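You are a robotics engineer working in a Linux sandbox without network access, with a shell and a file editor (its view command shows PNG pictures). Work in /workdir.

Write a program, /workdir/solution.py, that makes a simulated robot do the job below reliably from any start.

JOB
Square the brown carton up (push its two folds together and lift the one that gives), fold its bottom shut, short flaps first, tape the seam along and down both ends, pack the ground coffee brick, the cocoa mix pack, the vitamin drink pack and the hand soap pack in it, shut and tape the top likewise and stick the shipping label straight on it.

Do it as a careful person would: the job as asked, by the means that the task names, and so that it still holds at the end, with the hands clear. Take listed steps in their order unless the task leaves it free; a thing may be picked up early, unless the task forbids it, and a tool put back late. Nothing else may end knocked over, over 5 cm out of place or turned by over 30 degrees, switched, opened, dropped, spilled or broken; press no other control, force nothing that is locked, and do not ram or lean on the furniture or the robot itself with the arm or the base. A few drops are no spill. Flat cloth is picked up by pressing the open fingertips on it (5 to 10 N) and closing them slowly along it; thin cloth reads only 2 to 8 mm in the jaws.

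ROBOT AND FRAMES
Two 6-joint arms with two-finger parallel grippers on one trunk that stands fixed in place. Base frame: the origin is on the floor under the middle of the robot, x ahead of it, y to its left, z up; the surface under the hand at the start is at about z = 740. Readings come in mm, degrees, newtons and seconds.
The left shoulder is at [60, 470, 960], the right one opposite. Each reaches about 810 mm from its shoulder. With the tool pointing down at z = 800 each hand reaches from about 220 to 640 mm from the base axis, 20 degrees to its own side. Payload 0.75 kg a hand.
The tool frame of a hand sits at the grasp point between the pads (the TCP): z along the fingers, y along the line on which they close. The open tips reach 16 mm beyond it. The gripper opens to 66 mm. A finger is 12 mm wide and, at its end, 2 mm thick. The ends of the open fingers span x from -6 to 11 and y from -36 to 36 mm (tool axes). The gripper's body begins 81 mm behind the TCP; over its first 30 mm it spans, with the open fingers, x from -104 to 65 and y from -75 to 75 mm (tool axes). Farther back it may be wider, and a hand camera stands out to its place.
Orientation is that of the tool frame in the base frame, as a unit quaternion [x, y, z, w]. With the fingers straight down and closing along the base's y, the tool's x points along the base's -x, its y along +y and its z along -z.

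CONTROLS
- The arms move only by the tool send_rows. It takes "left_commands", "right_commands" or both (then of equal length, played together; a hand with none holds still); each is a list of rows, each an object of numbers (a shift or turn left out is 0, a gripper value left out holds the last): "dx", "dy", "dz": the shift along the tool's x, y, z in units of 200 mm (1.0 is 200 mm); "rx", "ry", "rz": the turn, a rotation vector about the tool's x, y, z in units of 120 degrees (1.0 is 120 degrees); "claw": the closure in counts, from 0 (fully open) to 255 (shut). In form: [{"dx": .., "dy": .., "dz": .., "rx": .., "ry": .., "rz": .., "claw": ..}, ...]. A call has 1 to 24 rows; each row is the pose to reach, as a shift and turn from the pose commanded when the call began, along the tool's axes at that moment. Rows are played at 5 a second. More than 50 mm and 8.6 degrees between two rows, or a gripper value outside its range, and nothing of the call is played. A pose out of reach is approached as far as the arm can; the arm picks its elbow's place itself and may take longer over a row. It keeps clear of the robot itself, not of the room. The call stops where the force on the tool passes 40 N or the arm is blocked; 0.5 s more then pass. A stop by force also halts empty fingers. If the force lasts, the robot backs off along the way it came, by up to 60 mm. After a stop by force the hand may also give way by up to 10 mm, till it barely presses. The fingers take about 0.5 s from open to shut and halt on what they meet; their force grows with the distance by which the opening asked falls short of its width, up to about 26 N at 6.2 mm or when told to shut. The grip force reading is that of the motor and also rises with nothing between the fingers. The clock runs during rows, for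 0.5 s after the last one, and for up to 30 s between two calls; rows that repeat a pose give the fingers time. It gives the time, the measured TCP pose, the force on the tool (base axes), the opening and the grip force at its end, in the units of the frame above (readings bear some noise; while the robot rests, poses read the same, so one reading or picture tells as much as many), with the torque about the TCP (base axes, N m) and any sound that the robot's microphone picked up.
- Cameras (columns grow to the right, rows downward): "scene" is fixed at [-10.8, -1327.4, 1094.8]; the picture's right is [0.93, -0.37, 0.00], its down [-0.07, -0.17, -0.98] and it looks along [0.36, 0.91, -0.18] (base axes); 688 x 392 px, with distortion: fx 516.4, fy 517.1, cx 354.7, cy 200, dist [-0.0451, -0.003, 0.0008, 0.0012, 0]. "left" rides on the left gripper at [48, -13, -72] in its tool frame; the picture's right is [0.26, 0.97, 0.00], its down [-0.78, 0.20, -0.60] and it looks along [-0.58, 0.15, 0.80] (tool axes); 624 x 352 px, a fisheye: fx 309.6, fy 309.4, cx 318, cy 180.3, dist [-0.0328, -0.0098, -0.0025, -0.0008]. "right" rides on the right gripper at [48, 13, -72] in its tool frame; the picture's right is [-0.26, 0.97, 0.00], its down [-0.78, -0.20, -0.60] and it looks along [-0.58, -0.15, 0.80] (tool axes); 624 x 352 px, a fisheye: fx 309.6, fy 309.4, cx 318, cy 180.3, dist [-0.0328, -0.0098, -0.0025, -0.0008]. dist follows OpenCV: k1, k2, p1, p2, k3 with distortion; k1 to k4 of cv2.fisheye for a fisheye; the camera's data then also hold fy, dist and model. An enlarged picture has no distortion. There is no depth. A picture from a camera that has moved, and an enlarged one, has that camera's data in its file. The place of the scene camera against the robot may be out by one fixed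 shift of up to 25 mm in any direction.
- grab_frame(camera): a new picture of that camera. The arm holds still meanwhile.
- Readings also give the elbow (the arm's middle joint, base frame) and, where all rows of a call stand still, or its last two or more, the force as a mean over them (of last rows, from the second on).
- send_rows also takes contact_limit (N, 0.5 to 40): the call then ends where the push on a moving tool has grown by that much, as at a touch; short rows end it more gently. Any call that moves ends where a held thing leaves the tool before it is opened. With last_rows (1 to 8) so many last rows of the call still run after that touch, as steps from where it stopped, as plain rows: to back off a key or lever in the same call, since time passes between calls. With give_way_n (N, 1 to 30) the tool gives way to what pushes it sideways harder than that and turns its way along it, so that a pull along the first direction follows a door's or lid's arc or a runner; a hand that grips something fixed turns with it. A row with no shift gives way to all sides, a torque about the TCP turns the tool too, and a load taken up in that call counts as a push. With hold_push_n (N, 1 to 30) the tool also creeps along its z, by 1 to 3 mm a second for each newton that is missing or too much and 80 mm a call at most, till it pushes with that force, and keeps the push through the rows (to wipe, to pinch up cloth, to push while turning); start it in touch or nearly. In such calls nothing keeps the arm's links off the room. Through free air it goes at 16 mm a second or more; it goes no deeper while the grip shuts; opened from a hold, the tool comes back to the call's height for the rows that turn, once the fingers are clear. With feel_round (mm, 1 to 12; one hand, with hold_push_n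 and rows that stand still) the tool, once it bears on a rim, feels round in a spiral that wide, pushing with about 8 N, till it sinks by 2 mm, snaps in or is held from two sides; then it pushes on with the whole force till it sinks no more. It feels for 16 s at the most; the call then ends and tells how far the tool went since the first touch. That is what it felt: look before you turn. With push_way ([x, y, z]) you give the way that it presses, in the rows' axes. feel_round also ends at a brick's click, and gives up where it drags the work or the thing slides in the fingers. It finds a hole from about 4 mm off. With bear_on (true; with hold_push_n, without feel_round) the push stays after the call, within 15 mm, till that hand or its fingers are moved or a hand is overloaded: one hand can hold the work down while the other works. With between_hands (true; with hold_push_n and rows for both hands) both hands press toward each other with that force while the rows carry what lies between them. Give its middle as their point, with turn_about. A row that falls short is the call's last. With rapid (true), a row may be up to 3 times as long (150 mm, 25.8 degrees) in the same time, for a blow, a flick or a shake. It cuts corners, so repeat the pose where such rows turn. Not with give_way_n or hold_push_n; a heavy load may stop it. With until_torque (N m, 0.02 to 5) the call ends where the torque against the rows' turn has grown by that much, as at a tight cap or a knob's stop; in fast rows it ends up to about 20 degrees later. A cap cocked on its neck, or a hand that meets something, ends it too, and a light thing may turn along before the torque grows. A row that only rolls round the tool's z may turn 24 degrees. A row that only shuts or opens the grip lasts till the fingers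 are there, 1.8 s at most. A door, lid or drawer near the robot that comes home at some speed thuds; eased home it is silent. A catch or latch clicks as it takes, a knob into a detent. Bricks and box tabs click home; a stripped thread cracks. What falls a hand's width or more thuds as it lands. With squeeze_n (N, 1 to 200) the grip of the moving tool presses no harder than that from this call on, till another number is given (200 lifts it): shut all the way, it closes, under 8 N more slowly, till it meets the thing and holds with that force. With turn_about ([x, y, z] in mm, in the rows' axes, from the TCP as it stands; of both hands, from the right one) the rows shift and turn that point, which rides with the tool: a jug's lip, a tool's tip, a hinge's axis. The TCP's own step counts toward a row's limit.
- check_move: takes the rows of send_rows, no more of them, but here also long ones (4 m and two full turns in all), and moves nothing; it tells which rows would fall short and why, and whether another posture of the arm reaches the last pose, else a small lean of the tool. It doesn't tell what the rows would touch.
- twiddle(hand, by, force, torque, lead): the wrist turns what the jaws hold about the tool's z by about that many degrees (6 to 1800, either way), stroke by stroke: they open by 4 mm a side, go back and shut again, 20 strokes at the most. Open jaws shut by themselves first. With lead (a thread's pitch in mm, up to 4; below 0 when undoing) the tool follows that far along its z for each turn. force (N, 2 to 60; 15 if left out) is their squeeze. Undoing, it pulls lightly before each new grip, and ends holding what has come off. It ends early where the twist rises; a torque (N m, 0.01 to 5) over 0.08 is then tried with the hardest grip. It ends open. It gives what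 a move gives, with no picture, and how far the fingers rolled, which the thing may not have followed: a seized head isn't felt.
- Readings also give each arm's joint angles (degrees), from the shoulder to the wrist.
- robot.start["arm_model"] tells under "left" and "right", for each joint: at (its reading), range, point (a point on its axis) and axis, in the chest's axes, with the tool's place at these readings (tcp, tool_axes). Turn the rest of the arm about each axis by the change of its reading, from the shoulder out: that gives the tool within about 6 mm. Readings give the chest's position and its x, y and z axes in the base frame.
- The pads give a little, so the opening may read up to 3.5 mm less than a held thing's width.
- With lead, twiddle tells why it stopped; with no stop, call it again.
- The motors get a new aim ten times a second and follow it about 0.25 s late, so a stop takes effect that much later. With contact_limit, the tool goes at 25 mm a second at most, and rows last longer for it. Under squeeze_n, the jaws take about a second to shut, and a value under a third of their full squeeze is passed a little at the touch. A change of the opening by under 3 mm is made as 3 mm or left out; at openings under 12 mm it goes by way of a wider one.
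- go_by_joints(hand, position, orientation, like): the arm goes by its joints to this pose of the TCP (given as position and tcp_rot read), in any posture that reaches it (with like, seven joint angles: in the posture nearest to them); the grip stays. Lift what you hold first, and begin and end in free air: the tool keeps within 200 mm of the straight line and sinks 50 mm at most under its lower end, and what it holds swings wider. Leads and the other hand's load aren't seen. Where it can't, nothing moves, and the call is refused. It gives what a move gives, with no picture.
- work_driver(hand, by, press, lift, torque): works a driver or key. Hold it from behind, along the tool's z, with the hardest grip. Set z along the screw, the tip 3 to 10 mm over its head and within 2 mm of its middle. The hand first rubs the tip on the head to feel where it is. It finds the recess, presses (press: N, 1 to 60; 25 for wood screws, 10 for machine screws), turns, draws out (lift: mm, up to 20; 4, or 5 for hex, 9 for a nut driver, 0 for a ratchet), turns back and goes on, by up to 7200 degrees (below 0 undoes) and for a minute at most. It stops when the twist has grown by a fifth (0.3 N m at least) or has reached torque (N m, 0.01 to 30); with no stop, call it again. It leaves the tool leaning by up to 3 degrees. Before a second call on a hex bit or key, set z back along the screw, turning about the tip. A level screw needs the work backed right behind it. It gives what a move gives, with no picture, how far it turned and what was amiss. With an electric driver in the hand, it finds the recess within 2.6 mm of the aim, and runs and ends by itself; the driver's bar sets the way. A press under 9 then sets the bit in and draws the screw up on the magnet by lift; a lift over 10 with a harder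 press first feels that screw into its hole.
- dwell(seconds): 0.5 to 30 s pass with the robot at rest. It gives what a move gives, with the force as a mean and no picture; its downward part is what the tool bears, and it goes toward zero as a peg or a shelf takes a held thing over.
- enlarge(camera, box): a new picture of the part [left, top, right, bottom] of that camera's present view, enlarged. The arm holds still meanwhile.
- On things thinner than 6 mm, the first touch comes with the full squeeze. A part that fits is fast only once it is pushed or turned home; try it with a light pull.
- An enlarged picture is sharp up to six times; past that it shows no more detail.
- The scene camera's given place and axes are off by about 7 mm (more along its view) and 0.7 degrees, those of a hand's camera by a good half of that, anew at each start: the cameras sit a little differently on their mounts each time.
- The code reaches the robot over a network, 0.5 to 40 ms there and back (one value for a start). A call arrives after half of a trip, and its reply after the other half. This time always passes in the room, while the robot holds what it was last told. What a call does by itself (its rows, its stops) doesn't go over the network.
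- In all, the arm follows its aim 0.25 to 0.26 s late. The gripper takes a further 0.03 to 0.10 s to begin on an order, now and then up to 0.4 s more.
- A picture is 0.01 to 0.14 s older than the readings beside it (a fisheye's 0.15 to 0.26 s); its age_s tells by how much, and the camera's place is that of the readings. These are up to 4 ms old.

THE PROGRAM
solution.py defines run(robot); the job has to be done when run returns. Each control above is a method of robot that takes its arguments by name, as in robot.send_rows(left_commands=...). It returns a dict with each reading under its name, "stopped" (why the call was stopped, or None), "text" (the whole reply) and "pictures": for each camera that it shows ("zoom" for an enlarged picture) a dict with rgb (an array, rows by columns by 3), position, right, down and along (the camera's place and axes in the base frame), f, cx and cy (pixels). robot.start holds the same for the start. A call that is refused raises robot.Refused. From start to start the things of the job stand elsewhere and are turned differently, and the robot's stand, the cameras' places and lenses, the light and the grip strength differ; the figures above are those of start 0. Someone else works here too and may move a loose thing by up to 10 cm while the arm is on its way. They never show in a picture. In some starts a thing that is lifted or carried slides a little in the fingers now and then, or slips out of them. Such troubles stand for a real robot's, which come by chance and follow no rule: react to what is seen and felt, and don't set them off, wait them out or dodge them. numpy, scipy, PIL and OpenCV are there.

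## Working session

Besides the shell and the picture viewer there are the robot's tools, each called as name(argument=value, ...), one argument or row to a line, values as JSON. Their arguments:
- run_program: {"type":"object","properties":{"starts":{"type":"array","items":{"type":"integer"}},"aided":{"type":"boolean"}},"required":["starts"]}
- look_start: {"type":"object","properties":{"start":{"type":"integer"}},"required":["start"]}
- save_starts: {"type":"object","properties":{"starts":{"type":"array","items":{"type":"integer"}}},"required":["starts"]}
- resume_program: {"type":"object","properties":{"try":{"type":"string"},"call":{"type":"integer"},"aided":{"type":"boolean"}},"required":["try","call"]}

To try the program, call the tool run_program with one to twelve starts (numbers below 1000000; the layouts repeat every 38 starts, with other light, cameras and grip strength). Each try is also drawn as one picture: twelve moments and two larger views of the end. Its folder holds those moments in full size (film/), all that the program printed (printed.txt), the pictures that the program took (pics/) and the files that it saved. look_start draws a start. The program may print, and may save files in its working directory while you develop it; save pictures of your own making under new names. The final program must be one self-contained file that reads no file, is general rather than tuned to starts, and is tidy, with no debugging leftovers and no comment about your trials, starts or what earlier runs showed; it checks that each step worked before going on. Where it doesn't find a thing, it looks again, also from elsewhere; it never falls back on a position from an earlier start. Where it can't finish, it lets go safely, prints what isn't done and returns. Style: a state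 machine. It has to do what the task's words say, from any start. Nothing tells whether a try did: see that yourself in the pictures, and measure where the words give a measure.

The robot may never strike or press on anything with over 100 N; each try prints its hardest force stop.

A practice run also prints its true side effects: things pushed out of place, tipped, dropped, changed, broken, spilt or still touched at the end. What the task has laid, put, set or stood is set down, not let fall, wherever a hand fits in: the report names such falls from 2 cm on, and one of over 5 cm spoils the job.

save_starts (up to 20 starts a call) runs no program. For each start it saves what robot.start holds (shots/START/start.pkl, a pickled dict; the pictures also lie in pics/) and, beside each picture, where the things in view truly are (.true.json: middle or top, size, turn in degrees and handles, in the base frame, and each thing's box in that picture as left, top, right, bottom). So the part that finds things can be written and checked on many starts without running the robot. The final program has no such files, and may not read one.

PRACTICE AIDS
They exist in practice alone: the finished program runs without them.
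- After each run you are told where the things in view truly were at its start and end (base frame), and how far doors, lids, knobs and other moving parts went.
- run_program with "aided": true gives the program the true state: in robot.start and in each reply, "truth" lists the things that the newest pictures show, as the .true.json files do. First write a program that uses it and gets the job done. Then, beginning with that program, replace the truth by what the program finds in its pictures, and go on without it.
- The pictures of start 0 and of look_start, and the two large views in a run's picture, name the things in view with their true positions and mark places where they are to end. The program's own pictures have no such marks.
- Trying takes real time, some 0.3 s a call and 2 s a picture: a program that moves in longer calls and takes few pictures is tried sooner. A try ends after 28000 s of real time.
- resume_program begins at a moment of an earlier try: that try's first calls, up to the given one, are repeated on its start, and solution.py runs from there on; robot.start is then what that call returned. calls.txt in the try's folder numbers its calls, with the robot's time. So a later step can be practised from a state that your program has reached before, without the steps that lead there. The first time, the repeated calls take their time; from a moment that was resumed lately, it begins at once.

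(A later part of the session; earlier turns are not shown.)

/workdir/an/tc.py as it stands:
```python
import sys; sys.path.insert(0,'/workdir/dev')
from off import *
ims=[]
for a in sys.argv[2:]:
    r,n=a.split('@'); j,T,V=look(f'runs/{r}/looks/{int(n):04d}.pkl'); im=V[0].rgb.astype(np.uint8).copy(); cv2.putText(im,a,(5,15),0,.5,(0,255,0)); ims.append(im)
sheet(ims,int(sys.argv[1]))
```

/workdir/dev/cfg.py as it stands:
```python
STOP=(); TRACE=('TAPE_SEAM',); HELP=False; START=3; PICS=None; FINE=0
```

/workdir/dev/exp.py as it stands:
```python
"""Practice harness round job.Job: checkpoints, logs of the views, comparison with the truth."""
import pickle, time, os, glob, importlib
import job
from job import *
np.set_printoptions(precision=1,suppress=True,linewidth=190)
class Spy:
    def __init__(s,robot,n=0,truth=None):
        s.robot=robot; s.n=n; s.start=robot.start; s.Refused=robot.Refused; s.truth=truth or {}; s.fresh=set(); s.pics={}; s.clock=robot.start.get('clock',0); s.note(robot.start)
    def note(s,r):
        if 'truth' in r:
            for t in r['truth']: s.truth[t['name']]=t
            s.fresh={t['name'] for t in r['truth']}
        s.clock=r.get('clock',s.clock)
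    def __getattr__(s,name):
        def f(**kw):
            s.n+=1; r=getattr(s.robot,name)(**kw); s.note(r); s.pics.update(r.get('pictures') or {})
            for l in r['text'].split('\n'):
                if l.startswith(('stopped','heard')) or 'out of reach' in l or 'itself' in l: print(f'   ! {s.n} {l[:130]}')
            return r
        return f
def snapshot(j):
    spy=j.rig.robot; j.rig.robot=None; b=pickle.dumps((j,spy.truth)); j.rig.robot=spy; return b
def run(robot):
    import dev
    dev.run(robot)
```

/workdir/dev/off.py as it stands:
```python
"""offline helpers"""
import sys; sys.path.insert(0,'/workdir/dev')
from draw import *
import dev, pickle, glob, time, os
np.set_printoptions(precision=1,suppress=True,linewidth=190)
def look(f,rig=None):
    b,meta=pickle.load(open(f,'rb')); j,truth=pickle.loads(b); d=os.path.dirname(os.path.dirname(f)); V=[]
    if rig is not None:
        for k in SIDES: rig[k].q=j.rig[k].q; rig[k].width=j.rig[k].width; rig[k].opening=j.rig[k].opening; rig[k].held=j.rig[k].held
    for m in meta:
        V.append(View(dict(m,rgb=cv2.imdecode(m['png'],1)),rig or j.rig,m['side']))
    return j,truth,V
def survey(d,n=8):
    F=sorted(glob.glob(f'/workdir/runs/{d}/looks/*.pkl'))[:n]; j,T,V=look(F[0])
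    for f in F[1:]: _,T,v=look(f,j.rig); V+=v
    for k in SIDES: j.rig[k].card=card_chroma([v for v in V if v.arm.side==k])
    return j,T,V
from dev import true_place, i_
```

```bash
cd /workdir; grep -n "def tape_shows" -A32 src/d_sight.py; cat src/i_job.py
```

```text
400:def tape_shows(view, points, across):
401-    """Whether both halves of the tape show at each of these points of its track: in another colour than the card, or glossy."""
402-    gains = []
403-    for side in (-1, 1):
404-        logs = np.log(4 + sample(view.rgb, view.project(points[:, None] + side * np.outer((9, 15, 38, 44, 50), across))))
405-        change = logs[:, :2] - np.median(logs[:, 2:], 1, keepdims=True)
406-        shade = np.minimum(change.mean(2, keepdims=True), 0)
407-        gains.append(np.linalg.norm(change - shade, axis=2).max(1))
408-    print("   gains", np.round(np.min(gains, 0) * 100).astype(int)) #DEV
409-    return np.min(gains, 0) > 0.09
410-
411-
412-def slit_darkness(carton, views):
413-    """How much darker a flat carton is where the slits between its upper flaps should be, than beside them."""
414-    along = Carton.WIDTH - Carton.LENGTH / 2 + np.arange(-12, 12.1, 1.0)
415-    across = np.r_[-118:-58:4, 60:120:4]
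416-    points = at(carton.frame(), np.stack(np.meshgrid(along, across, [10], indexing="ij"), -1).reshape(-1, 3))
417-    dips = [0]
418-    for view in views:
419-        seen = view.sees(points).reshape(len(along), -1).all(0)
420-        if seen.sum() > 5:
421-            profile = sample(view.rgb, view.project(points)).mean(1).reshape(len(along), -1)[:, seen].mean(1)
422-            dips.append(1 - profile.min() / np.median(profile))
423-    return np.mean(dips)
424-
425-
426-def table_limits(views):
427-    """The table's near and left edges, and boxes for the leaflet that stands at its back."""
428-    area = WHOLE_TABLE
429-    wood, count = top_view(views, "wood", TABLE, area)
430-
431-    def edge(profile, places, low, high, otherwise):
432-        steps = np.convolve(profile, np.r_[[0.2] * 5, [-0.2] * 5], "same") * ((places > low) & (places < high))


# ---------------------------------------------------------------------------------------------
# The state machine
# ---------------------------------------------------------------------------------------------

class State(Enum):
    LOOK_ROUND = auto()
    MAKE_ROOM = auto()
    SLIDE_CARTON = auto()
    SQUARE_UP = auto()
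    CHECK_SQUARE = auto()
    STAND_UP = auto()
    SPREAD_FLAPS = auto()
    FOLD_SHORT_FLAPS = auto()
    FOLD_LONG_FLAPS = auto()
    FETCH_GUN = auto()
    TAPE_SEAM = auto()
    PUT_GUN_BACK = auto()
    CHECK_TAPE = auto()
    TURN_OVER = auto()
    CHECK_TURN = auto()
    CHECK_PACKS = auto()
    FETCH_PACK = auto()
    STOW_PACK = auto()
    CLEAR_WAY = auto()
    FETCH_LABEL = auto()
    STICK_LABEL = auto()
    PRESS_LABEL = auto()
    RECOVER = auto()
    GIVE_UP = auto()
    DONE = auto()


# Where the job is taken up again after trouble, if not in the state that had it.
FALLBACK = {State.SQUARE_UP: State.CHECK_SQUARE, State.STAND_UP: State.CHECK_SQUARE,
            State.FOLD_LONG_FLAPS: State.FOLD_SHORT_FLAPS, State.FETCH_GUN: State.PUT_GUN_BACK,
            State.TAPE_SEAM: State.PUT_GUN_BACK, State.TURN_OVER: State.CHECK_TURN,
            State.FETCH_PACK: State.CHECK_PACKS, State.STOW_PACK: State.CHECK_PACKS, State.FETCH_LABEL: State.CLEAR_WAY}
FAULTS = Trouble, ValueError, LookupError, ArithmeticError
MOST_TROUBLES, MOST_VISITS, MOST_TAPE_PASSES = 5, 30, 4
END_UP = {"upturned": "bottom", "upright": "top"}


class Job(Worker):
    """Each state has a method of its name, which returns the next state."""

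    def __init__(self, robot):
        super().__init__(robot)
        self.state = self.resume = State.LOOK_ROUND
        self.visits, self.troubles, self.passes = Counter(), Counter(), Counter()
        self.undone = ["squaring the carton up", "taping the bottom", *(f"packing the {pack.name}" for pack in self.packs),
                       "taping the top", "sticking the label on"]

    def run(self):
        while self.state is not State.DONE:
            self.visits[self.state] += 1
            try:
                if self.visits[self.state] > MOST_VISITS:
                    self.state = State.GIVE_UP
                self.state = self.step()
            except FAULTS as trouble:
                print(f"{self.state.name}: {trouble}")
                if not isinstance(trouble, Trouble): import traceback; print(traceback.format_exc()) #DEV
                self.troubles[self.state] += 1
                if self.state is not State.RECOVER:
                    self.resume = FALLBACK.get(self.state, self.state)
                self.state = State.RECOVER if self.troubles[self.state] < MOST_TROUBLES else State.GIVE_UP
        print("Not done: " + ", ".join(self.undone) if self.undone else "The job is done.")

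    def step(self):
        return getattr(self, self.state.name.lower())()

    def tick_off(self, task):
        self.undone = [other_task for other_task in self.undone if other_task != task]

    def note_gun_place(self):
        """The gun is to go back to where it lies now, in line with the jaws that take it."""
        self.gun_place = self.gun.frame() @ self.gun_grip(self.gun.frame()) @ inv(GUN_GRIP)

    def gun_in_place(self):
        return np.less(gap_between(self.gun.frame(), self.gun_place), (25, 12)).all()

    def recover(self):
        for side in (RIGHT, LEFT):
            self.free_hand(side)
        for side in SIDES:
            self.rig.wake(side)
        held = self.rig[LEFT].held
        if held and held.thing in self.packs:
            self.set_down(held.thing, held.thing.frame())
        self.rest(*(side for side in SIDES if not self.rig[side].held))
        return self.resume

    def give_up(self):
        for side in (RIGHT, LEFT):
            with contextlib.suppress(*FAULTS):
                self.free_hand(side)
                held = self.rig[side].held
                if held and held.thing is self.gun:
                    self.put_gun_down()
                elif held and held.thing in self.packs:
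                    self.set_down(held.thing, held.thing.frame())
                self.rest(side)
        return State.DONE

    def look_round(self):
        for side in SIDES:
            self.rig.wake(side)
        self.survey()
        self.note_gun_place()
        self.choose_spots()
        self.rest(RIGHT)
        return State.MAKE_ROOM

    def make_room(self):
        """Parks the packs that lie where the carton is to be worked on."""
        for pack in self.packs:
            if not pack.sure:
                self.locate(pack, LEFT)
        zones = self.work_zones()
        waiting = [pack for pack in self.packs if pack.moves < 1 and clearance(skin(pack.boxes(), 15), zones) < -6]
        if not waiting:
            self.rest(LEFT)
            return State.SLIDE_CARTON
        pack, grip, spot = self.next_to_park(waiting) or (waiting[0], None, None)
        if grip is None:
            self.nudge(pack)
        elif self.take(pack, grip):
            self.set_down(pack, pack.frame(spot))
            pack.moves += 1
        return State.MAKE_ROOM

    def slide_carton(self):
        """Slides the flat carton to the squaring spot: one hand shifts it, two hands turn it."""
        carton = self.carton
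        self.locate(carton, RIGHT)
        _, shifted, turned, goal = self.slide_plan()
        turn, far = wrap(turned.values[2] - carton.values[2]), norm(shifted.middle() - carton.middle()) > 30
        if abs(turn) < 1 and norm(goal.middle() - carton.middle()) < 12:
            return State.SQUARE_UP
        if abs(turn) < 1 or far:
            stages, points = [carton, shifted, goal if abs(turn) < 1 else shifted], {RIGHT: vec(10, 0, 8)}
        else:
            angles = np.linspace(0, np.clip(turn, -65, 65), 6)[1:]
            stages = [carton] + [carton.centred(shifted.middle(), carton.values[2] + angle) for angle in angles]
            points = turning_points(carton, stages[-1])
        self.drag({side: drag_ways(side, [at(stage.frame(), point) for stage in stages]) for side, point in points.items()}, 8)
        carton.values = stages[-1].values
        self.rest(LEFT)
        return State.SLIDE_CARTON

    def square_up(self):
        carton = self.carton
        wall = 2 if carton.stance == "flat" else carton.values[Carton.WALL]
        self.meet_folds(wall, (0, -1, 1)[(self.visits[self.state] - 1) % 3])
        self.push_open(wall)
        self.lean_over()
        return State.CHECK_SQUARE

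    def check_square(self):
        carton = self.carton
        spot = carton.values[:3] if carton.lies() else self.squaring_spot
        self.inspect(*(carton.moved(spot, stance, wall, [0] * 4)
                       for stance, wall in (("tube", 84), ("tube", 55), ("tube", 28), ("flat", 2))))
        if carton.stance == "flat":
            return State.SLIDE_CARTON
        if carton.lies() and carton.values[Carton.WALL] < 68:
            return State.SQUARE_UP
        self.tick_off("squaring the carton up")
        return State.STAND_UP if carton.lies() else State.SPREAD_FLAPS

    def stand_up(self):
        self.quarter_turn()
        return State.CHECK_SQUARE

    def spread_flaps(self):
        """Draws the standing carton to where it is to be packed or shut, and spreads its long flaps."""
        self.inspect()
        packing = self.carton.stance == "upright" and not all(pack.packed() for pack in self.packs)
        self.spread_at(self.packing_spot if packing else self.closing_spot)
        self.rest(LEFT)
        return State.CHECK_PACKS if packing else State.FOLD_SHORT_FLAPS

    def fold_short_flaps(self):
        carton = self.carton
        self.inspect(*(carton.moved(carton.values[:3], flaps=(70, 70, *long_flaps))
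                       for long_flaps in ((-32, -32), (-32, 48), (48, 48)) if carton.values[Carton.RIGHT_FLAP] > 0))
        raised = [flap for flap in (Carton.FAR, Carton.NEAR) if carton.values[flap] < 50]
        displaced = norm(carton.values[:2] - self.closing_spot[:2]) > 30 or abs(carton.values[Carton.WALL] - 90) > 8
        if displaced and min(carton.values[Carton.LEFT_FLAP:]) < 0 or raised and max(carton.values[Carton.LEFT_FLAP:]) > 0:
            return State.SPREAD_FLAPS
        if not raised:
            return State.FOLD_LONG_FLAPS
        self.fold_short(raised[0])
        return State.FOLD_SHORT_FLAPS

    def fold_long_flaps(self):
        carton = self.carton
        self.rest(RIGHT)
        shorts_free = carton.values[Carton.LEFT_FLAP] < 20
        if shorts_free:
            self.hold_shorts()
        self.fold_long(RIGHT)
        if shorts_free:
            self.withdraw([LEFT], 90, 15)
        self.fold_long(LEFT)
        self.leave_flap(LEFT)
        carton.values[Carton.LEFT_FLAP] = 50
        self.span_seam()
        self.leave_flap(RIGHT)
        return State.FETCH_GUN

    def fetch_gun(self):
        self.inspect()
        self.locate(self.gun, RIGHT)
        if self.gun.overturned:
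            return State.PUT_GUN_BACK
        if not self.gun_in_place():
            self.note_gun_place()
        self.take_gun()
        if self.rig[RIGHT].held and not self.gun_sits_well():
            self.set_down(self.gun, self.gun_place)
        return State.TAPE_SEAM if self.rig[RIGHT].held else State.FETCH_GUN

    def tape_seam(self):
        self.passes[self.carton.stance] += 1
        self.tape_far_end()
        self.tape_near_end()
        self.rest(LEFT)
        return State.PUT_GUN_BACK

    def put_gun_back(self):
        """Brings the gun to its place, also one that has slipped out. The job goes on without one that is lost."""
        if self.rig[RIGHT].held:
            self.put_gun_down()
        try:
            self.locate(self.gun, RIGHT)
        except Lost as lost:
            print(lost)
            return State.CHECK_TAPE
        if self.gun.overturned:
            self.hang_gun()
        elif self.gun_in_place():
            return State.CHECK_TAPE
        else:
            self.take_gun()
        return State.PUT_GUN_BACK

    def check_tape(self):
        """Goes on if the tape is whole. If not, the seam is taped again."""
        carton = self.carton
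        self.inspect(carton.moved(carton.values[:3], flaps=(80, 80, 48, 48)))
        if max(carton.values[Carton.LEFT_FLAP:]) < 75:
            return State.FOLD_LONG_FLAPS
        carton.values[Carton.FAR:] = 90
        gaps = self.tape_gaps()
        if not gaps:
            self.tick_off(f"taping the {END_UP[carton.stance]}")
        elif self.passes[carton.stance] < MOST_TAPE_PASSES:
            print("The tape has a gap at the " + " and the ".join(gaps))
            self.rest(RIGHT)
            self.span_seam()
            return State.FETCH_GUN
        return State.TURN_OVER if carton.stance == "upturned" else State.CLEAR_WAY

    def turn_over(self):
        self.half_turn()
        self.rest(LEFT)
        return State.CHECK_TURN

    def check_turn(self):
        carton = self.carton
        self.inspect(*(carton.moved(carton.values[:3], stance, flaps=[angle] * 4)
                       for stance, angle in (("upright", 0), ("upturned", 90)) if stance != carton.stance))
        return State.SPREAD_FLAPS if carton.stance == "upright" else State.TURN_OVER

    def check_packs(self):
        self.inspect()
        self.look_inside()
        self.rest(RIGHT)
        for pack in self.packs:
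            if pack.packed():
                self.tick_off(f"packing the {pack.name}")
        displaced = norm(self.carton.values[:2] - self.packing_spot[:2]) > 35
        return State.SPREAD_FLAPS if displaced or all(pack.packed() for pack in self.packs) else State.FETCH_PACK

    def fetch_pack(self):
        pack = next(pack for pack in self.packs if not pack.packed())
        if not pack.sure:
            self.locate(pack, LEFT)
        grip = self.packing_grip(pack)
        if grip is None:
            self.nudge(pack)
            self.rest(LEFT)
            return State.CHECK_PACKS
        return State.STOW_PACK if self.take(pack, grip) else State.FETCH_PACK

    def stow_pack(self):
        self.inspect()
        self.rest(RIGHT)
        self.stow(self.rig[LEFT].held.thing)
        self.rest(LEFT)
        return State.CHECK_PACKS

    def clear_way(self):
        """Draws the carton aside if it stands in the left hand's way to the label."""
        carton = self.carton
        self.inspect()
        self.rest(RIGHT)
        self.locate(self.feeder, LEFT)
        spot = self.labelling_spot()
        if norm(spot - carton.values[:3]) < 1 or self.visits[self.state] > 3:
            return State.FETCH_LABEL
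        self.rest(LEFT)
        self.drag({RIGHT: [[top_press(RIGHT, at(stage.mouth(), 2 * Z), 10) for stage in (carton, carton.moved(spot))]]}, 12)
        carton.values[:3] = spot
        return State.CLEAR_WAY

    def fetch_label(self):
        self.peel_label()
        return State.STICK_LABEL

    def stick_label(self):
        arm = self.rig[LEFT]
        if not arm.held:
            return State.PRESS_LABEL
        self.approach(LEFT, [sticking_way(self.carton, inv(arm.held.taken))], step=24)
        self.rig.settle(LEFT)
        for height in (230, 300):
            self.gaze(RIGHT, arm.held.landmarks(), [vec(x, y, height) for x in (0, 50, 100) for y in (-40, -90)])
            arm.held.values[:] = 0
            if self.measure(arm.held, self.look(RIGHT), (20, 12, 7, 4, 3)) > FITS:
                self.lay_label()
                self.rest(LEFT)
                return State.PRESS_LABEL
        arm.held, self.feeder.has_label = None, True
        self.rest(LEFT)
        return State.CLEAR_WAY

    def press_label(self):
        """Presses the label on all over, and checks that it lies straight."""
        carton = self.carton
        self.dab_label([(along, across) for along in (38, 0, -38) for across in (-20, 20)], 8)
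        self.withdraw([RIGHT], 0, 40)
        self.inspect()
        label = Label(carton.label_place())
        self.gaze(RIGHT, label.landmarks(), [vec(x, y, 260) for x in (0, -50, 50) for y in (-40, -90)])
        found = self.measure(label, self.look(RIGHT), (20, 12, 7, 4, 3)) > FITS
        if found and np.less(gap_between(label.frame(), carton.label_place()), (15, 5)).all():
            self.tick_off("sticking the label on")
        self.rest(RIGHT)
        return State.DONE


def run(robot):
    Job(robot).run()
```

```bash
cd /workdir; python3 an/tc.py 2 132_start115@346 132_start115@349 132_start115@668 132_start115@671; grep -h "gains" runs/13[02]_*/out.txt runs/12[24]_*/out.txt | awk 'NF>8' | tr -d '[]' | awk '{m=99; for(i=2;i<=NF;i++) if($i+0<m) m=$i+0; print m}' | sort -n | uniq -c | tr '\n' ';'
```

```text
      2 0;      4 4;      3 5;      7 6;      6 7;      4 8;      2 9;      8 10;      8 11;      5 12;      9 13;     13 14;      9 15;      3 16;      2 17;      2 18;      1 21;      2 23;      1 24;      1 25;      1 30;      1 31;
```

View /workdir/pics/s.png

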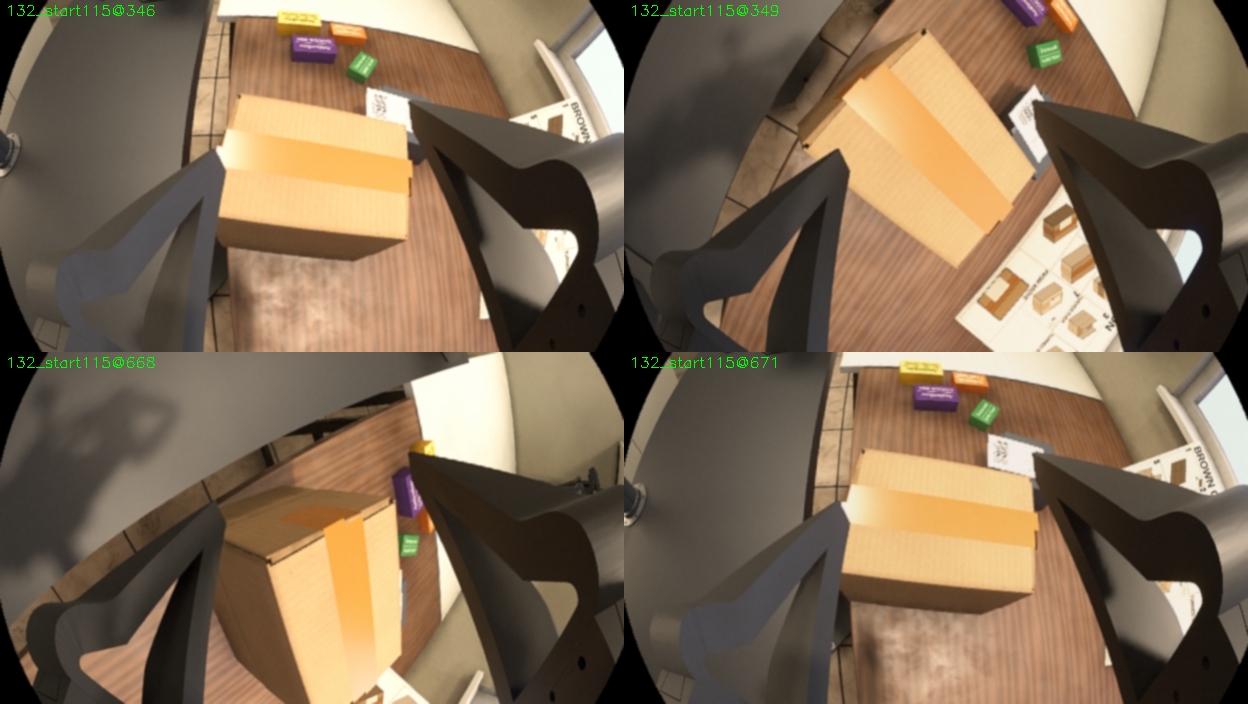

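```bash
cd /workdir; sed -n '1,75p' runs/132_start116/out.txt | cut -c1-220; cat src/g_plan.py
```

```text
0 t=0 LOOK_ROUND
  40 see tape g 28/39 [518,-784,352] by [7,12,7] err[-4,0,-1]
41 t=89 MAKE_ROOM
  44 see cocoa  56/60 [330,99,101] by [0,1,0] err[-1,3,0]
  54 see cocoa  47/48 [0,-1,1,1,-1,1] by [0,-1,1,1,-1,1] err[-2,2,-2]
59 t=114 MAKE_ROOM
  62 see cocoa  45/46 [517,224,-180] by [3,0,0] err[-1,3,0]
  65 see hand s 59/60 [452,103,78] by [-1,1,0] err[-2,4,0]
   ! 70 stopped in row 6 (left hand): the held thing left the tool; the commanded pose is now the measured one
MAKE_ROOM: stopped in row 6 (left hand): the held thing left the tool; the commanded pose is now the measured one
70 t=131 RECOVER
77 t=142 MAKE_ROOM
  80 see hand s 41/46 [452,103,77] by [4,-3,-3] err[-2,3,0]
  83 see hand s 62/67 [452,104,77] by [0,1,0] err[-2,4,0]
  93 see hand s 62/63 [0,0,0,0,0,0] by [0,0,0,0,0,0] err[-1,2,0]
98 t=171 MAKE_ROOM
  101 see hand s 36/36 [380,241,-180] by [-1,-1,0] err[-2,2,0]
  104 see ground 69/70 [335,-88,156] by [1,1,0] err[-1,3,0]
   ! 109 stopped in row 6 (left hand): the held thing left the tool; the commanded pose is now the measured one
MAKE_ROOM: stopped in row 6 (left hand): the held thing left the tool; the commanded pose is now the measured one
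109 t=188 RECOVER
115 t=196 MAKE_ROOM
  118 see ground 58/58 [335,-86,155] by [0,-9,5] err[-1,2,-1]
  121 see ground 70/70 [335,-86,156] by [0,0,1] err[-1,2,0]
  132 see ground 49/49 [2,0,0,0,0,1] by [2,0,0,0,0,1] err[-2,3,1]
137 t=233 MAKE_ROOM
  141 see ground 48/48 [275,239,0] by [1,2,0] err[-3,3,0]
151 t=266 MAKE_ROOM
  154 see vitami 50/52 [373,10,84] by [2,-2,-1] err[-1,3,0]
  157 see vitami 59/60 [372,11,85] by [-1,1,0] err[-2,4,1]
   ! 162 stopped in row 6 (left hand): the held thing left the tool; the commanded pose is now the measured one
MAKE_ROOM: stopped in row 6 (left hand): the held thing left the tool; the commanded pose is now the measured one
162 t=283 RECOVER
168 t=292 MAKE_ROOM
  171 see vitami 49/52 [370,12,86] by [3,-3,1] err[-1,3,0]
  174 see vitami 59/60 [370,12,86] by [0,0,0] err[-1,3,0]
  181 see vitami 41/44 [3,0,1,1,0,0] by [3,0,1,1,0,0] err[-2,3,-3]
185 t=319 MAKE_ROOM
  188 see vitami 43/52 [636,226,180] by [2,-3,5] err[-2,4,-1]
189 t=326 SLIDE_CARTON
  192 see carton 76/78 [404,-324,-102,2,0,0,0,0] by [4,3,-2,0,0,0,0,0] err[-2,2,0]
198 t=340 SLIDE_CARTON
  201 see carton 78/78 [328,-201,-91,2,0,0,0,0] by [1,1,-1,0,0,0,0,0] err[-2,2,0]
207 t=354 SLIDE_CARTON
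  210 see carton 68/79 [340,-97,-88,2,0,0,0,0] by [0,5,-3,0,0,0,0,0] err[-1,2,-1]
210 t=357 SQUARE_UP
237 t=403 CHECK_SQUARE
  243 insp 0.74 tube [334,-113,-88,81,0,0,0,0] err [-3,-8,0,3,0,0,0,0] 
243 t=410 STAND_UP
255 t=442 CHECK_SQUARE
  261 insp 0.67 uptur [342,-93,1,75,-4,-1,-1,2] err [-3,2,0,0,-4,-1,-1,1] 
261 t=448 SPREAD_FLAPS
  267 insp 0.69 uptur [342,-94,1,75,-4,-2,-2,3] err [-3,0,0,0,-4,-2,-2,2] 
278 t=480 FOLD_SHORT_FLAPS
  284 insp 0.81 uptur [360,-97,-17,89,-3,-1,-31,-36] err [-3,1,0,0,-3,-1,2,-3] 
291 t=501 FOLD_SHORT_FLAPS
  297 insp 0.76 uptur [358,-103,-15,88,72,2,-31,-36] err [0,1,0,0,3,2,1,-3] 
304 t=520 FOLD_SHORT_FLAPS
  310 insp 0.81 uptur [359,-104,-13,87,71,71,-32,-35] err [-1,1,0,0,3,2,1,-2] 
310 t=528 FOLD_LONG_FLAPS
   lag right [-2. -1. -2.]
   lag left [ 4.  4. -3.]
   lag span [-4.  1.  3.]
330 t=585 FETCH_GUN
  336 insp 0.63 uptur [346,-102,-11,87,90,90,90,90] err [-4,1,0,-1,0,0,0,0] 
  339 see tape g 56/69 [521,-781,353] by [5,9,3] err[-1,3,0]
  342 see tape g 70/98 [519,-783,353] by [-2,-1,-1] err[-3,1,0]
   slide 0 0
350 t=612 TAPE_SEAM
   refit [1.5 0.2]
  353 roller [250,-205,159] true [230,-199,172] tilt 106 lag [98,-391,-8] w21.8 roll -1.5 axis [-48,30] box [2,-2,0,66]
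  354 roller [104,-77,228] true [96,-98,221] tilt 80 lag [-40,-139,188] w21.8 roll 0.0 axis [-24,-11] box [2,-2,0,66]
  355 roller [135,3,35] true [134,-24,36] tilt 80 lag [-1,1,4] w21.8 roll -3.0 axis [1,8] box [2,-2,0,66]
   slide 0 1
  358 roller [135,3,35] true [137,-23,35] tilt 79 lag [-1,2,4] w21.8 roll -3.0 axis [0,8] box [2,-2,0,66]


# ---------------------------------------------------------------------------------------------
# Where on the table each piece of work is done
# ---------------------------------------------------------------------------------------------

def squaring_ways(carton):
    return [(LEFT, fixed_fold_stop(carton, wall)) for wall in (2, 83)] + \
           [(RIGHT, rising_fold_push(carton, wall)) for wall in (2, 60, 100, 135)]


def closing_ways(carton):
    ways = [(side, long_flap_pinch(carton, side, angle)) for side in SIDES for angle in (0, -75)]
    ways += [(RIGHT, backed(short_flap_pinch(carton, flap, 0), 45)) for flap in (Carton.FAR, Carton.NEAR)]
    ways += [(side, long_flap_push(carton, side, 90)) for side in SIDES]
    ways += [(LEFT, short_flaps_hold(carton)[0]), (LEFT, seam_span(carton, 3)), (LEFT, side_hold(carton, 3))]
    return ways + [(RIGHT, gun_at(carton, *place) @ GUN_GRIP) for place in ((165, 5, 85), TAPE_WAY[-1])]


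def footprint(carton, margin=0):
    """A box round a lying carton's outline or a standing carton's walls."""
    x = (-110, 260) if carton.lies() else span(228)
    y = span(254 if carton.lies() else 158)
    return box(carton.frame(), (x[0] - margin, x[1] + margin), (y[0] - margin, y[1] + margin), (0, 60))


class Planner(Workplace):
    """Chooses the spots for the work, and where the packs wait meanwhile."""

    def __init__(self, robot):
        super().__init__(robot)
        self.squaring_spot = self.closing_spot = self.packing_spot = self.gun_place = None

    def fixtures(self):
        return FURNITURE[1:] + self.leaflet + self.feeder.boxes() + self.gun.boxes()

    def awkwardness(self, ways, shapes, room=30):
        """By how many mm the hands have to stretch, and they or the carton's shapes come too near to what stands fast."""
        fixtures, hand = self.fixtures(), skin(hand_boxes(np.eye(4), SHUT), 45)
        stretch = sum(np.interp(reach(side, M), (545, 572, 700), (0, 27, 900)) for side, M in ways)
        cramp = sum(np.interp(clearance(at(M, hand), fixtures, 20), (-30, 8, 20), (500, 24, 0)) for _, M in ways)
        return stretch + cramp + 3 * sum(max(0, room - clearance(skin([shape], 30), fixtures, room)) for shape in shapes)

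    def overhang(self, carton, margin):
        return max(0, self.near_edge + margin - skin([footprint(carton)], 500)[:, 0].min())

    def choose_spots(self):
        def best(preferred, xs, ys, yaws, cost):
            return min((vec(*spot) for spot in itertools.product(xs, ys, yaws)),
                       key=lambda spot: cost(spot) + 0.15 * norm((spot - preferred) * (1, 1, 3)))

        def for_squaring(spot):
            carton = self.carton.moved(spot, "flat")
            leaning = box(carton.frame(), (-190, -110), span(254), (45, 110))
            return self.awkwardness(squaring_ways(carton), [footprint(carton), leaning]) + self.overhang(carton, -50)

        def for_closing(spot):
            tall, low = (self.carton.moved(spot, stance, 90, [0] * 4) for stance in ("upturned", "upright"))
            roller = box(low.frame(), (110, 160), span(60), (30, 100))
            clamps = [(side, half_turn_way(tall, side)[i]) for side in SIDES for i in (2, -3)]
            return self.awkwardness(closing_ways(tall) + closing_ways(low) + clamps, [footprint(low), roller]) / 2 + \
                3 * self.overhang(low, -28) + 2 * max(0, PLATFORM[0] + 75 - at(low.frame(), -114 * X)[0])

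        def for_packing(spot):
            carton = self.carton.moved(spot, "upright", 90, [0] * 4)
            ways = [(LEFT, M) for pack in self.packs for M in packing_way(carton, pack, pack_grip(pack, 0, 18, 0))[::3]]
            ways += [(side, long_flap_pinch(carton, side, -75)) for side in SIDES]
            return self.awkwardness(ways, [footprint(carton)]) / 2 + 3 * self.overhang(carton, -25) + \
                max(0, spot[1] + 380 - self.left_edge)

        self.packing_spot = best((335, 0, -20), range(305, 410, 15), range(-30, 90, 15), (-40, -25, -10), for_packing)
        self.squaring_spot = best((370, -125, -90), range(305, 410, 15), range(-170, -90, 15), (-100, -90, -80), for_squaring)
        self.closing_spot = best((375, -65, -18), range(330, 410, 15), range(-140, -40, 15), (-32, -25, -18, -11), for_closing)

    def landing(self):
        """The tube as it is to stand after its quarter turn: near the closing spot, with room for its slanting walls."""
        def cost(carton):
            ways = [(side, long_flap_pinch(carton, side)) for side in SIDES]
            return self.awkwardness(ways, carton.boxes()[2::3], 40) + 3 * self.overhang(carton, -30) + \
                0.2 * norm(carton.values[:3] - self.closing_spot)

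        steps = itertools.product((-30, -15, 0, 15), (-30, -15, 0), (0, 10, 20))
        return min((self.carton.moved(self.closing_spot + step, "upturned", 75, [0] * 4) for step in steps), key=cost)

    def turning_spot(self):
        """Where the carton is rolled over: near where it stands, with room round it."""
        def cost(carton):
            clamps = [(side, half_turn_way(carton, side)[i]) for side in SIDES for i in (2, -3)]
            return self.awkwardness(clamps, [footprint(carton)], 35) + 3 * self.overhang(carton, -15) + \
                0.2 * norm(carton.values[:3] - self.carton.values[:3])

        steps = itertools.product((-45, -30, -15, 0, 15), (-30, -15, 0, 15, 30), [0])
        return min((self.carton.moved(self.carton.values[:3] + step) for step in steps), key=cost).values[:3]

    def slide_plan(self):
        """The flat carton's stages: where it lies, shifted to where there is room, turned there, at the squaring spot."""
        carton, goal, fixtures = self.carton, self.carton.moved(self.squaring_spot), self.fixtures()[1:]
        here, yaw, outline = carton.middle(), carton.values[2], skin([box(np.eye(4), (-110, 260), span(254), (5, 5))], 25)
        outline = outline[(np.abs(outline[:, :2] - (75, 0)) > (180, 120)).any(1)]

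        def room(*stages):
            points = np.concatenate([at(M, outline) for M in dense([stage.frame() for stage in stages], 40, 8)])
            return clearance(points, fixtures, 24)

        turn = wrap(goal.values[2] - yaw)
        if abs(turn) < 4 or abs(turn) < 10 and room(carton.centred(goal.middle(), yaw)) > min(room(goal), 24) - 8:
            turn, goal = 0, carton.centred(goal.middle(), yaw)

        def plan(middle):
            return [carton, carton.centred(middle, yaw), carton.centred(middle, yaw + turn), goal]

        def cost(middle):
            stages = plan(middle)
            turning = [carton.centred(middle, yaw + share * turn) for share in np.linspace(0, 1, 2 + int(abs(turn) / 25))]
            presses = [(side, top_press(side, at(stage.frame(), point), 32)) for stage in turning[::len(turning) - 1]
                       for side, point in turning_points(stages[1], stages[2]).items()]
            lacks = (min(room(carton), 24) - room(*stages[:2]), 24 - room(*turning), min(room(goal), 24) - room(*stages[2:]))
            return 4 * np.maximum(lacks, 0).sum() + (self.awkwardness(presses, []) / 2 + 12 * (norm(middle - here) > 1) if turn else 0) + \
                0.05 * norm(middle - goal.middle()) + max(0, self.near_edge + 80 - middle[0])

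        return plan(min([here, goal.middle()] + [vec(x, y, TABLE) for x in range(290, 450, 20) for y in range(-330, -140, 20)], key=cost))

    def work_zones(self):
        """Boxes in which no pack may lie."""
        stages = [stage.frame() for stage in self.slide_plan()]
        zones = [footprint(self.carton.moved((*M[:2, 3], yaw_of(M))), 22) for M in dense(stages, 50, 15)[1:]]
        M = flat_pose(*self.squaring_spot)
        zones += [box(M, (-185, -110), span(290), (0, 60)), box(M, (-300, -110), span(110), (0, 60))]
        zones += [box(flat_pose(*self.closing_spot), span(110), (0, 255), (0, 60))]
        return zones + [footprint(self.carton.moved(spot, "upright"), 75) for spot in (self.closing_spot, self.packing_spot)]

    def gaps(self, pack, spots, *groups):
        """For each group of boxes, how far from them the pack would lie at each spot; last, how far within the table."""
        outline = skin(pack.boxes(vec(0, 0, 0)), 35)
        outline = outline[outline[:, 2] == outline[:, 2].max()]
        turned = {yaw: outline @ rot(Z, yaw).T for yaw in set(spots[:, 2])}
        points = np.array([turned[yaw] + (x, y, 0) for x, y, yaw in spots])
        edges = np.minimum(points[..., 0].min(1) - self.near_edge, self.left_edge - points[..., 1].max(1))
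        return [np.min([distances(points, *b).min(1) for b in boxes], 0) for boxes in groups] + [edges]

    def neighbours(self, pack):
        return [b for thing in self.packs + [self.carton] if thing is not pack for b in thing.boxes()]

    def spot_costs(self, pack, spots):
        """How bad the spots are for a pack that the left hand is to take later."""
        neighbours, fixtures, edges = self.gaps(pack, spots, self.neighbours(pack), self.fixtures())
        stretch = np.linalg.norm(spots[:, :2] - SHOULDER[LEFT][:2], axis=1)
        lacks = np.array([22 - edges, 26 - neighbours, 60 - fixtures, stretch - 520, 260 - stretch])
        return np.where((edges > 2) & (neighbours > 10), (4, 3, 2, 1, 1) @ np.maximum(lacks, 0), math.inf)

    def parking_places(self, pack):
        """Places (x, y, yaw) outside of the work zones, the best first."""
        spots = np.array(list(itertools.product(np.arange(self.near_edge + 35, 690, 15.0),
                                                np.arange(60, self.left_edge - 30, 15.0), range(0, 180, 30))))
        room = self.gaps(pack, spots, self.work_zones())[0]
        costs = self.spot_costs(pack, spots) - 0.3 * np.minimum(room, 110) + 20 * np.maximum(-room, 0)
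        return [spots[i] for i in np.argsort(costs)[:25] if costs[i] < math.inf]

    def pose_cost(self, side, M, opening, *ignored):
        """How awkward it is for a hand to come down to this pose; infinite where it cannot."""
        found = self.rig[side].posture_for([backed(M, 50), M]) if reach(side, M) < 585 else None
        if not found:
            return math.inf
        hand, obstacles = skin(hand_boxes(np.eye(4), opening), 12), self.obstacles(*ignored)[1:]
        room = min(clearance(at(backed(M, back), hand), obstacles, 25) + back / 10 for back in (0, 25, 50))
        return found[0] + 4 * (25 - room) if room > 2 else math.inf

    def grip_cost(self, pack, spot, grip):
        return self.pose_cost(LEFT, pack.frame(spot) @ grip, pack.opening, pack)

    def next_to_park(self, waiting):
        """The pack, grip and place for the handiest move out of the work zones; None if there is none."""
        takes = [(self.grip_cost(pack, pack.values, grip) + abs(lean) + abs(offset), pack, grip)
                 for pack in waiting for flip in (0, 180) for lean in (0, 18, -18, 30, -35) for offset in (0, 14, -14)
                 for grip in [pack_grip(pack, flip, lean, offset)]]
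        places = {}
        for cost, pack, grip in sorted(takes, key=lambda take: take[0])[:12]:
            if cost < math.inf:
                if pack not in places:
                    places[pack] = self.parking_places(pack)
                puts = [(self.grip_cost(pack, spot, grip) + 4 * rank, spot)
                        for rank, place in enumerate(places[pack]) for spot in (place, place + (0, 0, 180))]
                cost, spot = min(puts, key=lambda put: put[0], default=(math.inf, None))
                if cost < math.inf:
                    return pack, grip, spot
        return None

    def packing_grip(self, pack):
        """The handiest grip on a pack of those with which the hand fits into the carton; None if there is none."""
        cost, grip = min(((self.grip_cost(pack, pack.values, grip) + 10 * rank, grip)
                          for rank, (lean, offset) in enumerate(((15, -4), (22, 4), (6, -16), (-3, -26)))
                          for grip in (pack_grip(pack, flip, lean, offset) for flip in (0, 180))), key=lambda take: take[0])
        return grip if cost < math.inf else None

    def gun_grip(self, place):
        """The grip on the gun at a place. Where the wrist would come near its limit, the jaws are set askew."""
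        def cost(twist):
            M = place @ askew(twist)
            found = self.rig[RIGHT].posture_for([backed(M, 50), M, reachable(RIGHT, shift(M, Gun.hover * Z))])
            return found[0] + 7 * abs(twist) if found else math.inf

        def askew(twist):
            return about(GUN_GRIP, GUN_GRIP[:3, 3], Z, twist)

        return askew(min((0, 8, -8, 16, -16), key=cost))

    def nudge_plan(self, pack):
        """The hand and way that slide a pack, by its top, to where the left hand can take it better."""
        steps = np.array([length * rot(Z, angle)[:, 0] for angle in range(0, 360, 20) for length in (45, 80, 115, 150)])
        costs = self.spot_costs(pack, pack.values + steps) + 0.2 * np.linalg.norm(steps, axis=1)
        for share in (0.25, 0.5, 0.75):
            costs[self.gaps(pack, pack.values + share * steps, self.neighbours(pack) + self.fixtures())[0] < 6] = math.inf
        for i in np.argsort(costs)[:12]:
            point, options = at(pack.frame(), pack.size[2] * Z) - 8 * unit(steps[i]), []
            for side, lean, azimuth in itertools.product(SIDES, (15, 35), (0, -50, 50, -100, 100)):
                M = top_press(side, point, lean, azimuth)
                way = [M, shift(M, steps[i])]
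                options.append((sum(self.pose_cost(side, M, SHUT, pack) for M in way), side, way))
            cost, side, way = min(options, key=lambda option: option[0])
            if cost + costs[i] < math.inf:
                return side, way
        raise Trouble(f"no hand can get at the {pack.name}")

    def peeling_grip(self):
        """The grip on the label with which the left hand can both peel it off and stick it on."""
        def cost(twist):
            ways = peeling_way(self.feeder, label_grip(twist)), sticking_way(self.carton, label_grip(twist))
            return sum((self.rig[LEFT].posture_for(way) or [1e4])[0] for way in ways) + 3 * abs(twist)

        return label_grip(min((0, -12, -24, -36, 12), key=cost))

    def labelling_spot(self):
        """The nearest spot for the shut carton at which it is out of the left hand's way to the label."""
        here, grip = self.carton.values[:3], self.peeling_grip()
        hand = np.concatenate([at(M, skin(hand_boxes(np.eye(4), 40), 25)) for M in peeling_way(self.feeder, grip)[:3]])

        def cost(step):
            carton = self.carton.moved(here + step)
            walls = box(carton.frame(), span(228), span(158), (0, 106))
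            ways = [(LEFT, M) for M in sticking_way(carton, grip)[::4]]
            return self.awkwardness(ways, [walls], 20) + 3 * self.overhang(carton, -25) + \
                6 * (22 - clearance(hand, [walls], 22)) + 0.1 * norm(step) + 25 * step.any()

        return here + min((vec(x, y, 0) for x in range(-45, 46, 15) for y in range(-195, 46, 15)), key=cost)
```

```bash
cd /workdir; cat dev/stub.py; cat dev/dev.py | head -150; ls runs/132_start115/ck | tr '\n' ' ' | cut -c1-1200
```

```text
import sys
sys.path.insert(0,'/workdir/dev')
def run(robot):
    import exp, contextlib, traceback
    with open('out.txt','w') as f, contextlib.redirect_stdout(f):
        try: exp.run(robot)
        except Exception: print(traceback.format_exc()[-900:])
from exp import *
import cfg
def true_place(T,t):
    if isinstance(t,Pack): a=T[t.name]; return vec(*a['centre'][:2],a['yaw'])
    if isinstance(t,Carton): a=T['brown carton']; return vec(*a['centre'][:2],a['yaw'])
    if isinstance(t,(Feeder,Label)): a=T['shipping label']; return vec(*a['centre'][:2],a['yaw']+90)
    a=T['red tape gun']; return vec(*at(flat_pose(*a['centre'][:2],a['yaw']),[142,-51,0])[:2],a['yaw'])
def i_(v): return str(np.round(v).astype(int).tolist()).replace(' ','')
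class DevRig(Rig):
    def send(s,steps,options):
        n=len(next(iter(steps.values()))); k=getattr(cfg,'FINE',0) or n
        for i in range(0,n,k):
            try: Rig.send(s,{a:b[i:i+k] for a,b in steps.items()},options)
            finally: DevRig.job.trace(steps)
class Dev(Job):
    def say(s,*a): print(f'  {s.rig.robot.n}',*a,flush=True)
    def look(s,*sides):
        spy=s.rig.robot; V=Job.look(s,*sides)
        meta=[dict(side=v.arm.side,png=cv2.imencode('.png',spy.pics[v.arm.side]['rgb'])[1],f=v.focus[0],fy=v.focus[1],cx=v.middle[0],cy=v.middle[1],dist=v.distortion[-2::-1]) for i,v in enumerate(V)]
        os.makedirs('looks',exist_ok=True); pickle.dump((snapshot(s),meta),open(f'looks/{spy.n:04d}.pkl','wb')); return V
    def measure(s,thing,views,*a,**k):
        v0=thing.values.copy(); ok=Job.measure(s,thing,views,*a,**k); T=s.rig.robot.truth; e=''
        try:
            if isinstance(thing,Held): e='err'+i_(at(thing.frame(),at(inv(thing.thing.frame()),thing.thing.middle()))-T[thing.name.replace('tape gun','red tape gun')]['centre'])
            elif isinstance(thing,Carton) and s.carton.stance!='flat': return ok
            else: d=thing.values[:3]-true_place(T,thing); d[2]=wrap(d[2],180); e='err'+i_(d)
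        except KeyError: pass
        s.say('see',thing.name[:6],('' if ok>FITS else 'BAD ')+'%d/%d'%s.support,i_(thing.values),'by',i_(thing.values-v0),e); return ok
    def true_carton(s):
        T=s.rig.robot.truth; a=T.get('brown carton')
        if not a: return ''
        o=f"T{i_(a['centre'])} yaw {a['yaw']:.0f} tilt {a['tilt']:.0f} "
        o+=' '.join(f"{n.split()[2][0]}{n.split()[3][0].upper()}{v['now']:.0f}" for n,v in sorted(T.items()) if 'now' in v and n.startswith('brown') and abs(v['now'])>.9 and ('wall' not in n or 'left' in n))
        return o
    def zoom(s,P,w=getattr(cfg,"W",80),name=None):
        spy=s.rig.robot; c=pickle.load(open(f'/workdir/shots/{cfg.START}/start.pkl','rb'))['pictures']['scene']; d=P-c['position']; z=d@c['along']
        x,y=c['cx']+c['f']*(d@c['right'])/z,c['cy']+c['f']*(d@c['down'])/z
        r=spy.robot.enlarge(camera='scene',box=[int(x-w/2),int(y-w*.4),int(x+w/2),int(y+w*.4)]); spy.n+=1
        cv2.imwrite(f'v_{name or spy.n}.png',r['pictures']['zoom']['rgb'][...,::-1])
    def trace(s,steps):
        spy=s.rig.robot
        if s.state.name not in cfg.TRACE: return
        if cfg.PICS and (P:=cfg.PICS(s,steps)) is not None: s.zoom(P)
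        F=inv(s.carton.frame() if s.carton.lies() else s.carton.mouth()); o=''
        for k in steps: a=s.rig[k]; o+=f"{k[0]}{i_(at(F@a.tool(),END))} lag{i_(F[:3,:3]@a.lag())} F{i_(F[:3,:3]@a.force)} w{a.width:.0f} "
        h=s.rig[RIGHT].held
        if h and h.name=='tape gun' and s.state.name!='TAPE_SEAM':
            t=spy.truth['red tape gun']; M=inv(s.rig[RIGHT].tool()); c,hd=at(M,t['centre']),at(M,t['handles'][0]); d=unit((c-hd)*(1,0,1))
            s.say('roller gun z %.0f tilt %d'%(t['centre'][2],t['tilt']),'pivot %.0f along %.0f depth %.0f'%(np.degrees(np.arctan2(d[2],d[0]))-30,-hd@d,hd[0]*d[2]-hd[2]*d[0]),'y %.0f %.0f'%(c[1],hd[1]),'w',s.rig[RIGHT].width,'g',i_(10*M[:3,:3]@-Z),'red tape gun' in spy.fresh); return
        if h and h.name=='tape gun' and RIGHT in steps:
            t=spy.truth['red tape gun']; G=h.frame(); c=at(G,[-142,51,0]); e=unit(vec(*t['centre'])-t['handles'][0]); a=unit(c-at(G,[-235,34,0]))
            R=turn_matrix(np.degrees(np.cross(a,e))); tr0=vec(*t['centre'])+R@(G[:3,3]-c)
            rl=min(np.arange(-25,25,.5),key=lambda r:abs(np.degrees(np.arccos((rot(e,r)@R@G[:3,2])[2]))-t['tilt'])+abs(r)*.02+abs(wrap(yaw_of(pose(R=rot(e,r)@R@G[:3,:3]))-t['yaw']))*.3*abs((R@G[:3,0])[:2]@(R@G[:3,0])[:2]))
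            R=rot(e,rl)@R; tr=vec(*t['centre'])+R@(G[:3,3]-c)
            tv=s.true_values(); C=s.carton.moved(tv[:3]).mouth(); Ft=inv(C); ar=s.rig[RIGHT]
            s.say('roller',i_(at(F,G[:3,3])),'true',i_(at(Ft,tr)),'tilt %.0f'%np.degrees(np.arctan2(-(R@G[:3,0])[2],(Ft[:3,:3]@R@G[:3,0])[0])),'lag',i_(F[:3,:3]@ar.lag()),'w%.1f'%ar.width,'roll',rl,'axis',i_(57*(Ft[:3,:3]@R@G[:3,2])[::2]),'box',i_(np.r_[at(F,C[:3,3])[:2],tv[2]-s.carton.values[2],spy.truth['brown carton']['centre'][2]%100])); return
        if s.state.name=='STOW_PACK':
            h=s.rig[LEFT].held
            if not h: return
            t=spy.truth[h.name]; tv=s.true_values(); C=s.carton.moved(tv[:3]).frame(); a=s.rig[LEFT]
            s.say('pack',i_(at(inv(s.carton.frame()),h.middle())),'true',i_(at(inv(C),t['centre'])),'tilt',t['tilt'],'yaw',int(wrap(t['yaw']-tv[2],180)),'lag',i_(a.lag()),'F',i_(a.force),'box',i_(tv)); return
        if 'LABEL' in s.state.name:
            t=spy.truth['shipping label']; tv=s.true_values(); L=s.carton.moved(tv[:3]).label_place()
            s.say(o,'label',i_(at(inv(L),t['centre'])),'yaw %.0f tilt %.0f'%(wrap(t['yaw']+90-tv[2],180),t['tilt']),i_(np.array(t['foot_top_z'])-L[2,3]),'box',i_(tv[:3])); return
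        s.say(o,s.true_carton())
    def step(s):
        DevRig.job=s; s.rig.__class__=DevRig
        spy=s.rig.robot; os.makedirs('ck',exist_ok=True); open(f'ck/{spy.n:04d}_{s.state.name}_t{spy.clock:.0f}.pkl','wb').write(snapshot(s))
        print(f'{spy.n} t={spy.clock:.0f} {s.state.name}',flush=True)
        if s.state.name in cfg.STOP and spy.n!=s.first: raise SystemError('stop')
        return Job.step(s)
    def true_values(s):
        T=s.rig.robot.truth; a=T['brown carton']; c=s.carton; th=T['brown carton left wall']['now']
        if c.lies(): return np.r_[a['centre'][:2],a['yaw'],th,0,0,0,0]
        end='top' if c.stance=='upright' else 'bottom'; yaw=wrap(a['yaw'],180); th=180-th if end=='top' else th; sn,cs=sincos(th)
        mid=vec(*a['centre'])-rot(Z,yaw)@vec(75*cs,75*sn+1.8,0); names=('right','left','front','back') if end=='top' else ('left','right','front','back')
        return np.r_[mid[:2],yaw,th,[T.get(f'brown carton {n} {end} flap',{'now':np.nan})['now'] for n in names]]
    def inspect(s,*guesses):
        Job.inspect(s,*guesses); t=s.true_values(); e=np.nan_to_num(s.carton.values-t); e[2]=wrap(e[2],180)
        s.say('insp %.2f'%s.share,s.carton.stance[:5],i_(s.carton.values),'err',i_(e),'' if s.rig.robot.truth['brown carton']['tilt'] in (0,90) else 'tilt %s'%s.rig.robot.truth['brown carton']['tilt'])
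def load_ck(f):
    j,truth=pickle.load(open(f,'rb'))
    nm=f.split('/')[-1][5:].split('_t')[0]
    if '/ck/' in f and nm in State.__members__: j.state=State[nm]
    class R: start=pickle.load(open('/workdir/shots/0/start.pkl','rb'))
    n=Job(R)
    for a,b in [(j,n),(j.rig,n.rig)]+list(zip(j.things(),n.things()))+[(j.rig[k],n.rig[k]) for k in SIDES]:
        for k,v in b.__dict__.items(): a.__dict__.setdefault(k,v)
    if j.packing_spot is None and j.closing_spot is not None:
        keep=j.closing_spot,j.squaring_spot; j.choose_spots(); j.closing_spot,j.squaring_spot=keep
    return j,truth
def run(robot):
    if robot.start.get('clock',0)>0:
        def d(f):
            if abs(int(f.split('_t')[-1][:-4])-robot.start['clock'])>4: return 1e9
            j=pickle.load(open(f,'rb'))[0]; return round(sum(norm(j.rig[k].reported[:3,3]-robot.start[k+'_position']) for k in SIDES),1) if 'left_position' in robot.start else 0
        f=min(sorted(glob.glob('/workdir/runs/*/ck/*'),reverse=True),key=d); j,truth=load_ck(f); print(d(f),end=' ')
        if d(f)>8: raise Exception('no checkpoint')
        print('from',f); j.rig.robot=Spy(robot,int(f.split('/')[-1][:4]),truth); j.visits.clear()
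    else: j=Dev(Spy(robot))
    j.first=j.rig.robot.n
    try: j.run()
    except SystemError: pass
import trial
if hasattr(trial,'patch'): trial.patch(Dev)
def halt(*a,**k): raise SystemError('halt')
for n in getattr(cfg,'HALT',()): setattr(Dev,n,halt)
0000_LOOK_ROUND_t0.pkl 0041_MAKE_ROOM_t84.pkl 0059_MAKE_ROOM_t107.pkl 0079_MAKE_ROOM_t137.pkl 0097_MAKE_ROOM_t163.pkl 0101_SLIDE_CARTON_t169.pkl 0114_SLIDE_CARTON_t194.pkl 0124_SLIDE_CARTON_t208.pkl 0127_SQUARE_UP_t211.pkl 0153_CHECK_SQUARE_t257.pkl 0159_STAND_UP_t265.pkl 0170_CHECK_SQUARE_t296.pkl 0176_SPREAD_FLAPS_t302.pkl 0193_FOLD_SHORT_FLAPS_t331.pkl 0206_FOLD_SHORT_FLAPS_t352.pkl 0219_FOLD_SHORT_FLAPS_t375.pkl 0225_FOLD_LONG_FLAPS_t383.pkl 0245_FETCH_GUN_t440.pkl 0266_TAPE_SEAM_t468.pkl 0318_PUT_GUN_BACK_t563.pkl 0331_CHECK_TAPE_t588.pkl 0353_FETCH_GUN_t626.pkl 0373_TAPE_SEAM_t652.pkl 0428_PUT_GUN_BACK_t748.pkl 0441_CHECK_TAPE_t773.pkl 0463_FETCH_GUN_t811.pkl 0484_TAPE_SEAM_t838.pkl 0535_PUT_GUN_BACK_t930.pkl 0547_CHECK_TAPE_t955.pkl 0569_FETCH_GUN_t993.pkl 0590_TAPE_SEAM_t1019.pkl 0643_PUT_GUN_BACK_t1116.pkl 0656_CHECK_TAPE_t1141.pkl 0674_TURN_OVER_t1169.pkl 0688_CHECK_TURN_t1212.pkl 0695_SPREAD_FLAPS_t1225.pkl 0715_CHECK_PACKS_t1268.pkl 0725_FETCH_PACK_t1280.pkl 0733_STOW_PACK_t1290.pkl 0751_CHECK_PACKS_t1327.pkl 0761_FETCH_PACK_t1340.pkl 0771_STOW_PACK_t1352.pkl 0787_CHECK_PACKS_t1379.pkl 0797_FETCH_PACK_t1392.pkl 0804_STOW_PACK_t1402.pkl 0821_CHECK_PACKS_t1438.pkl 0831_FE
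```

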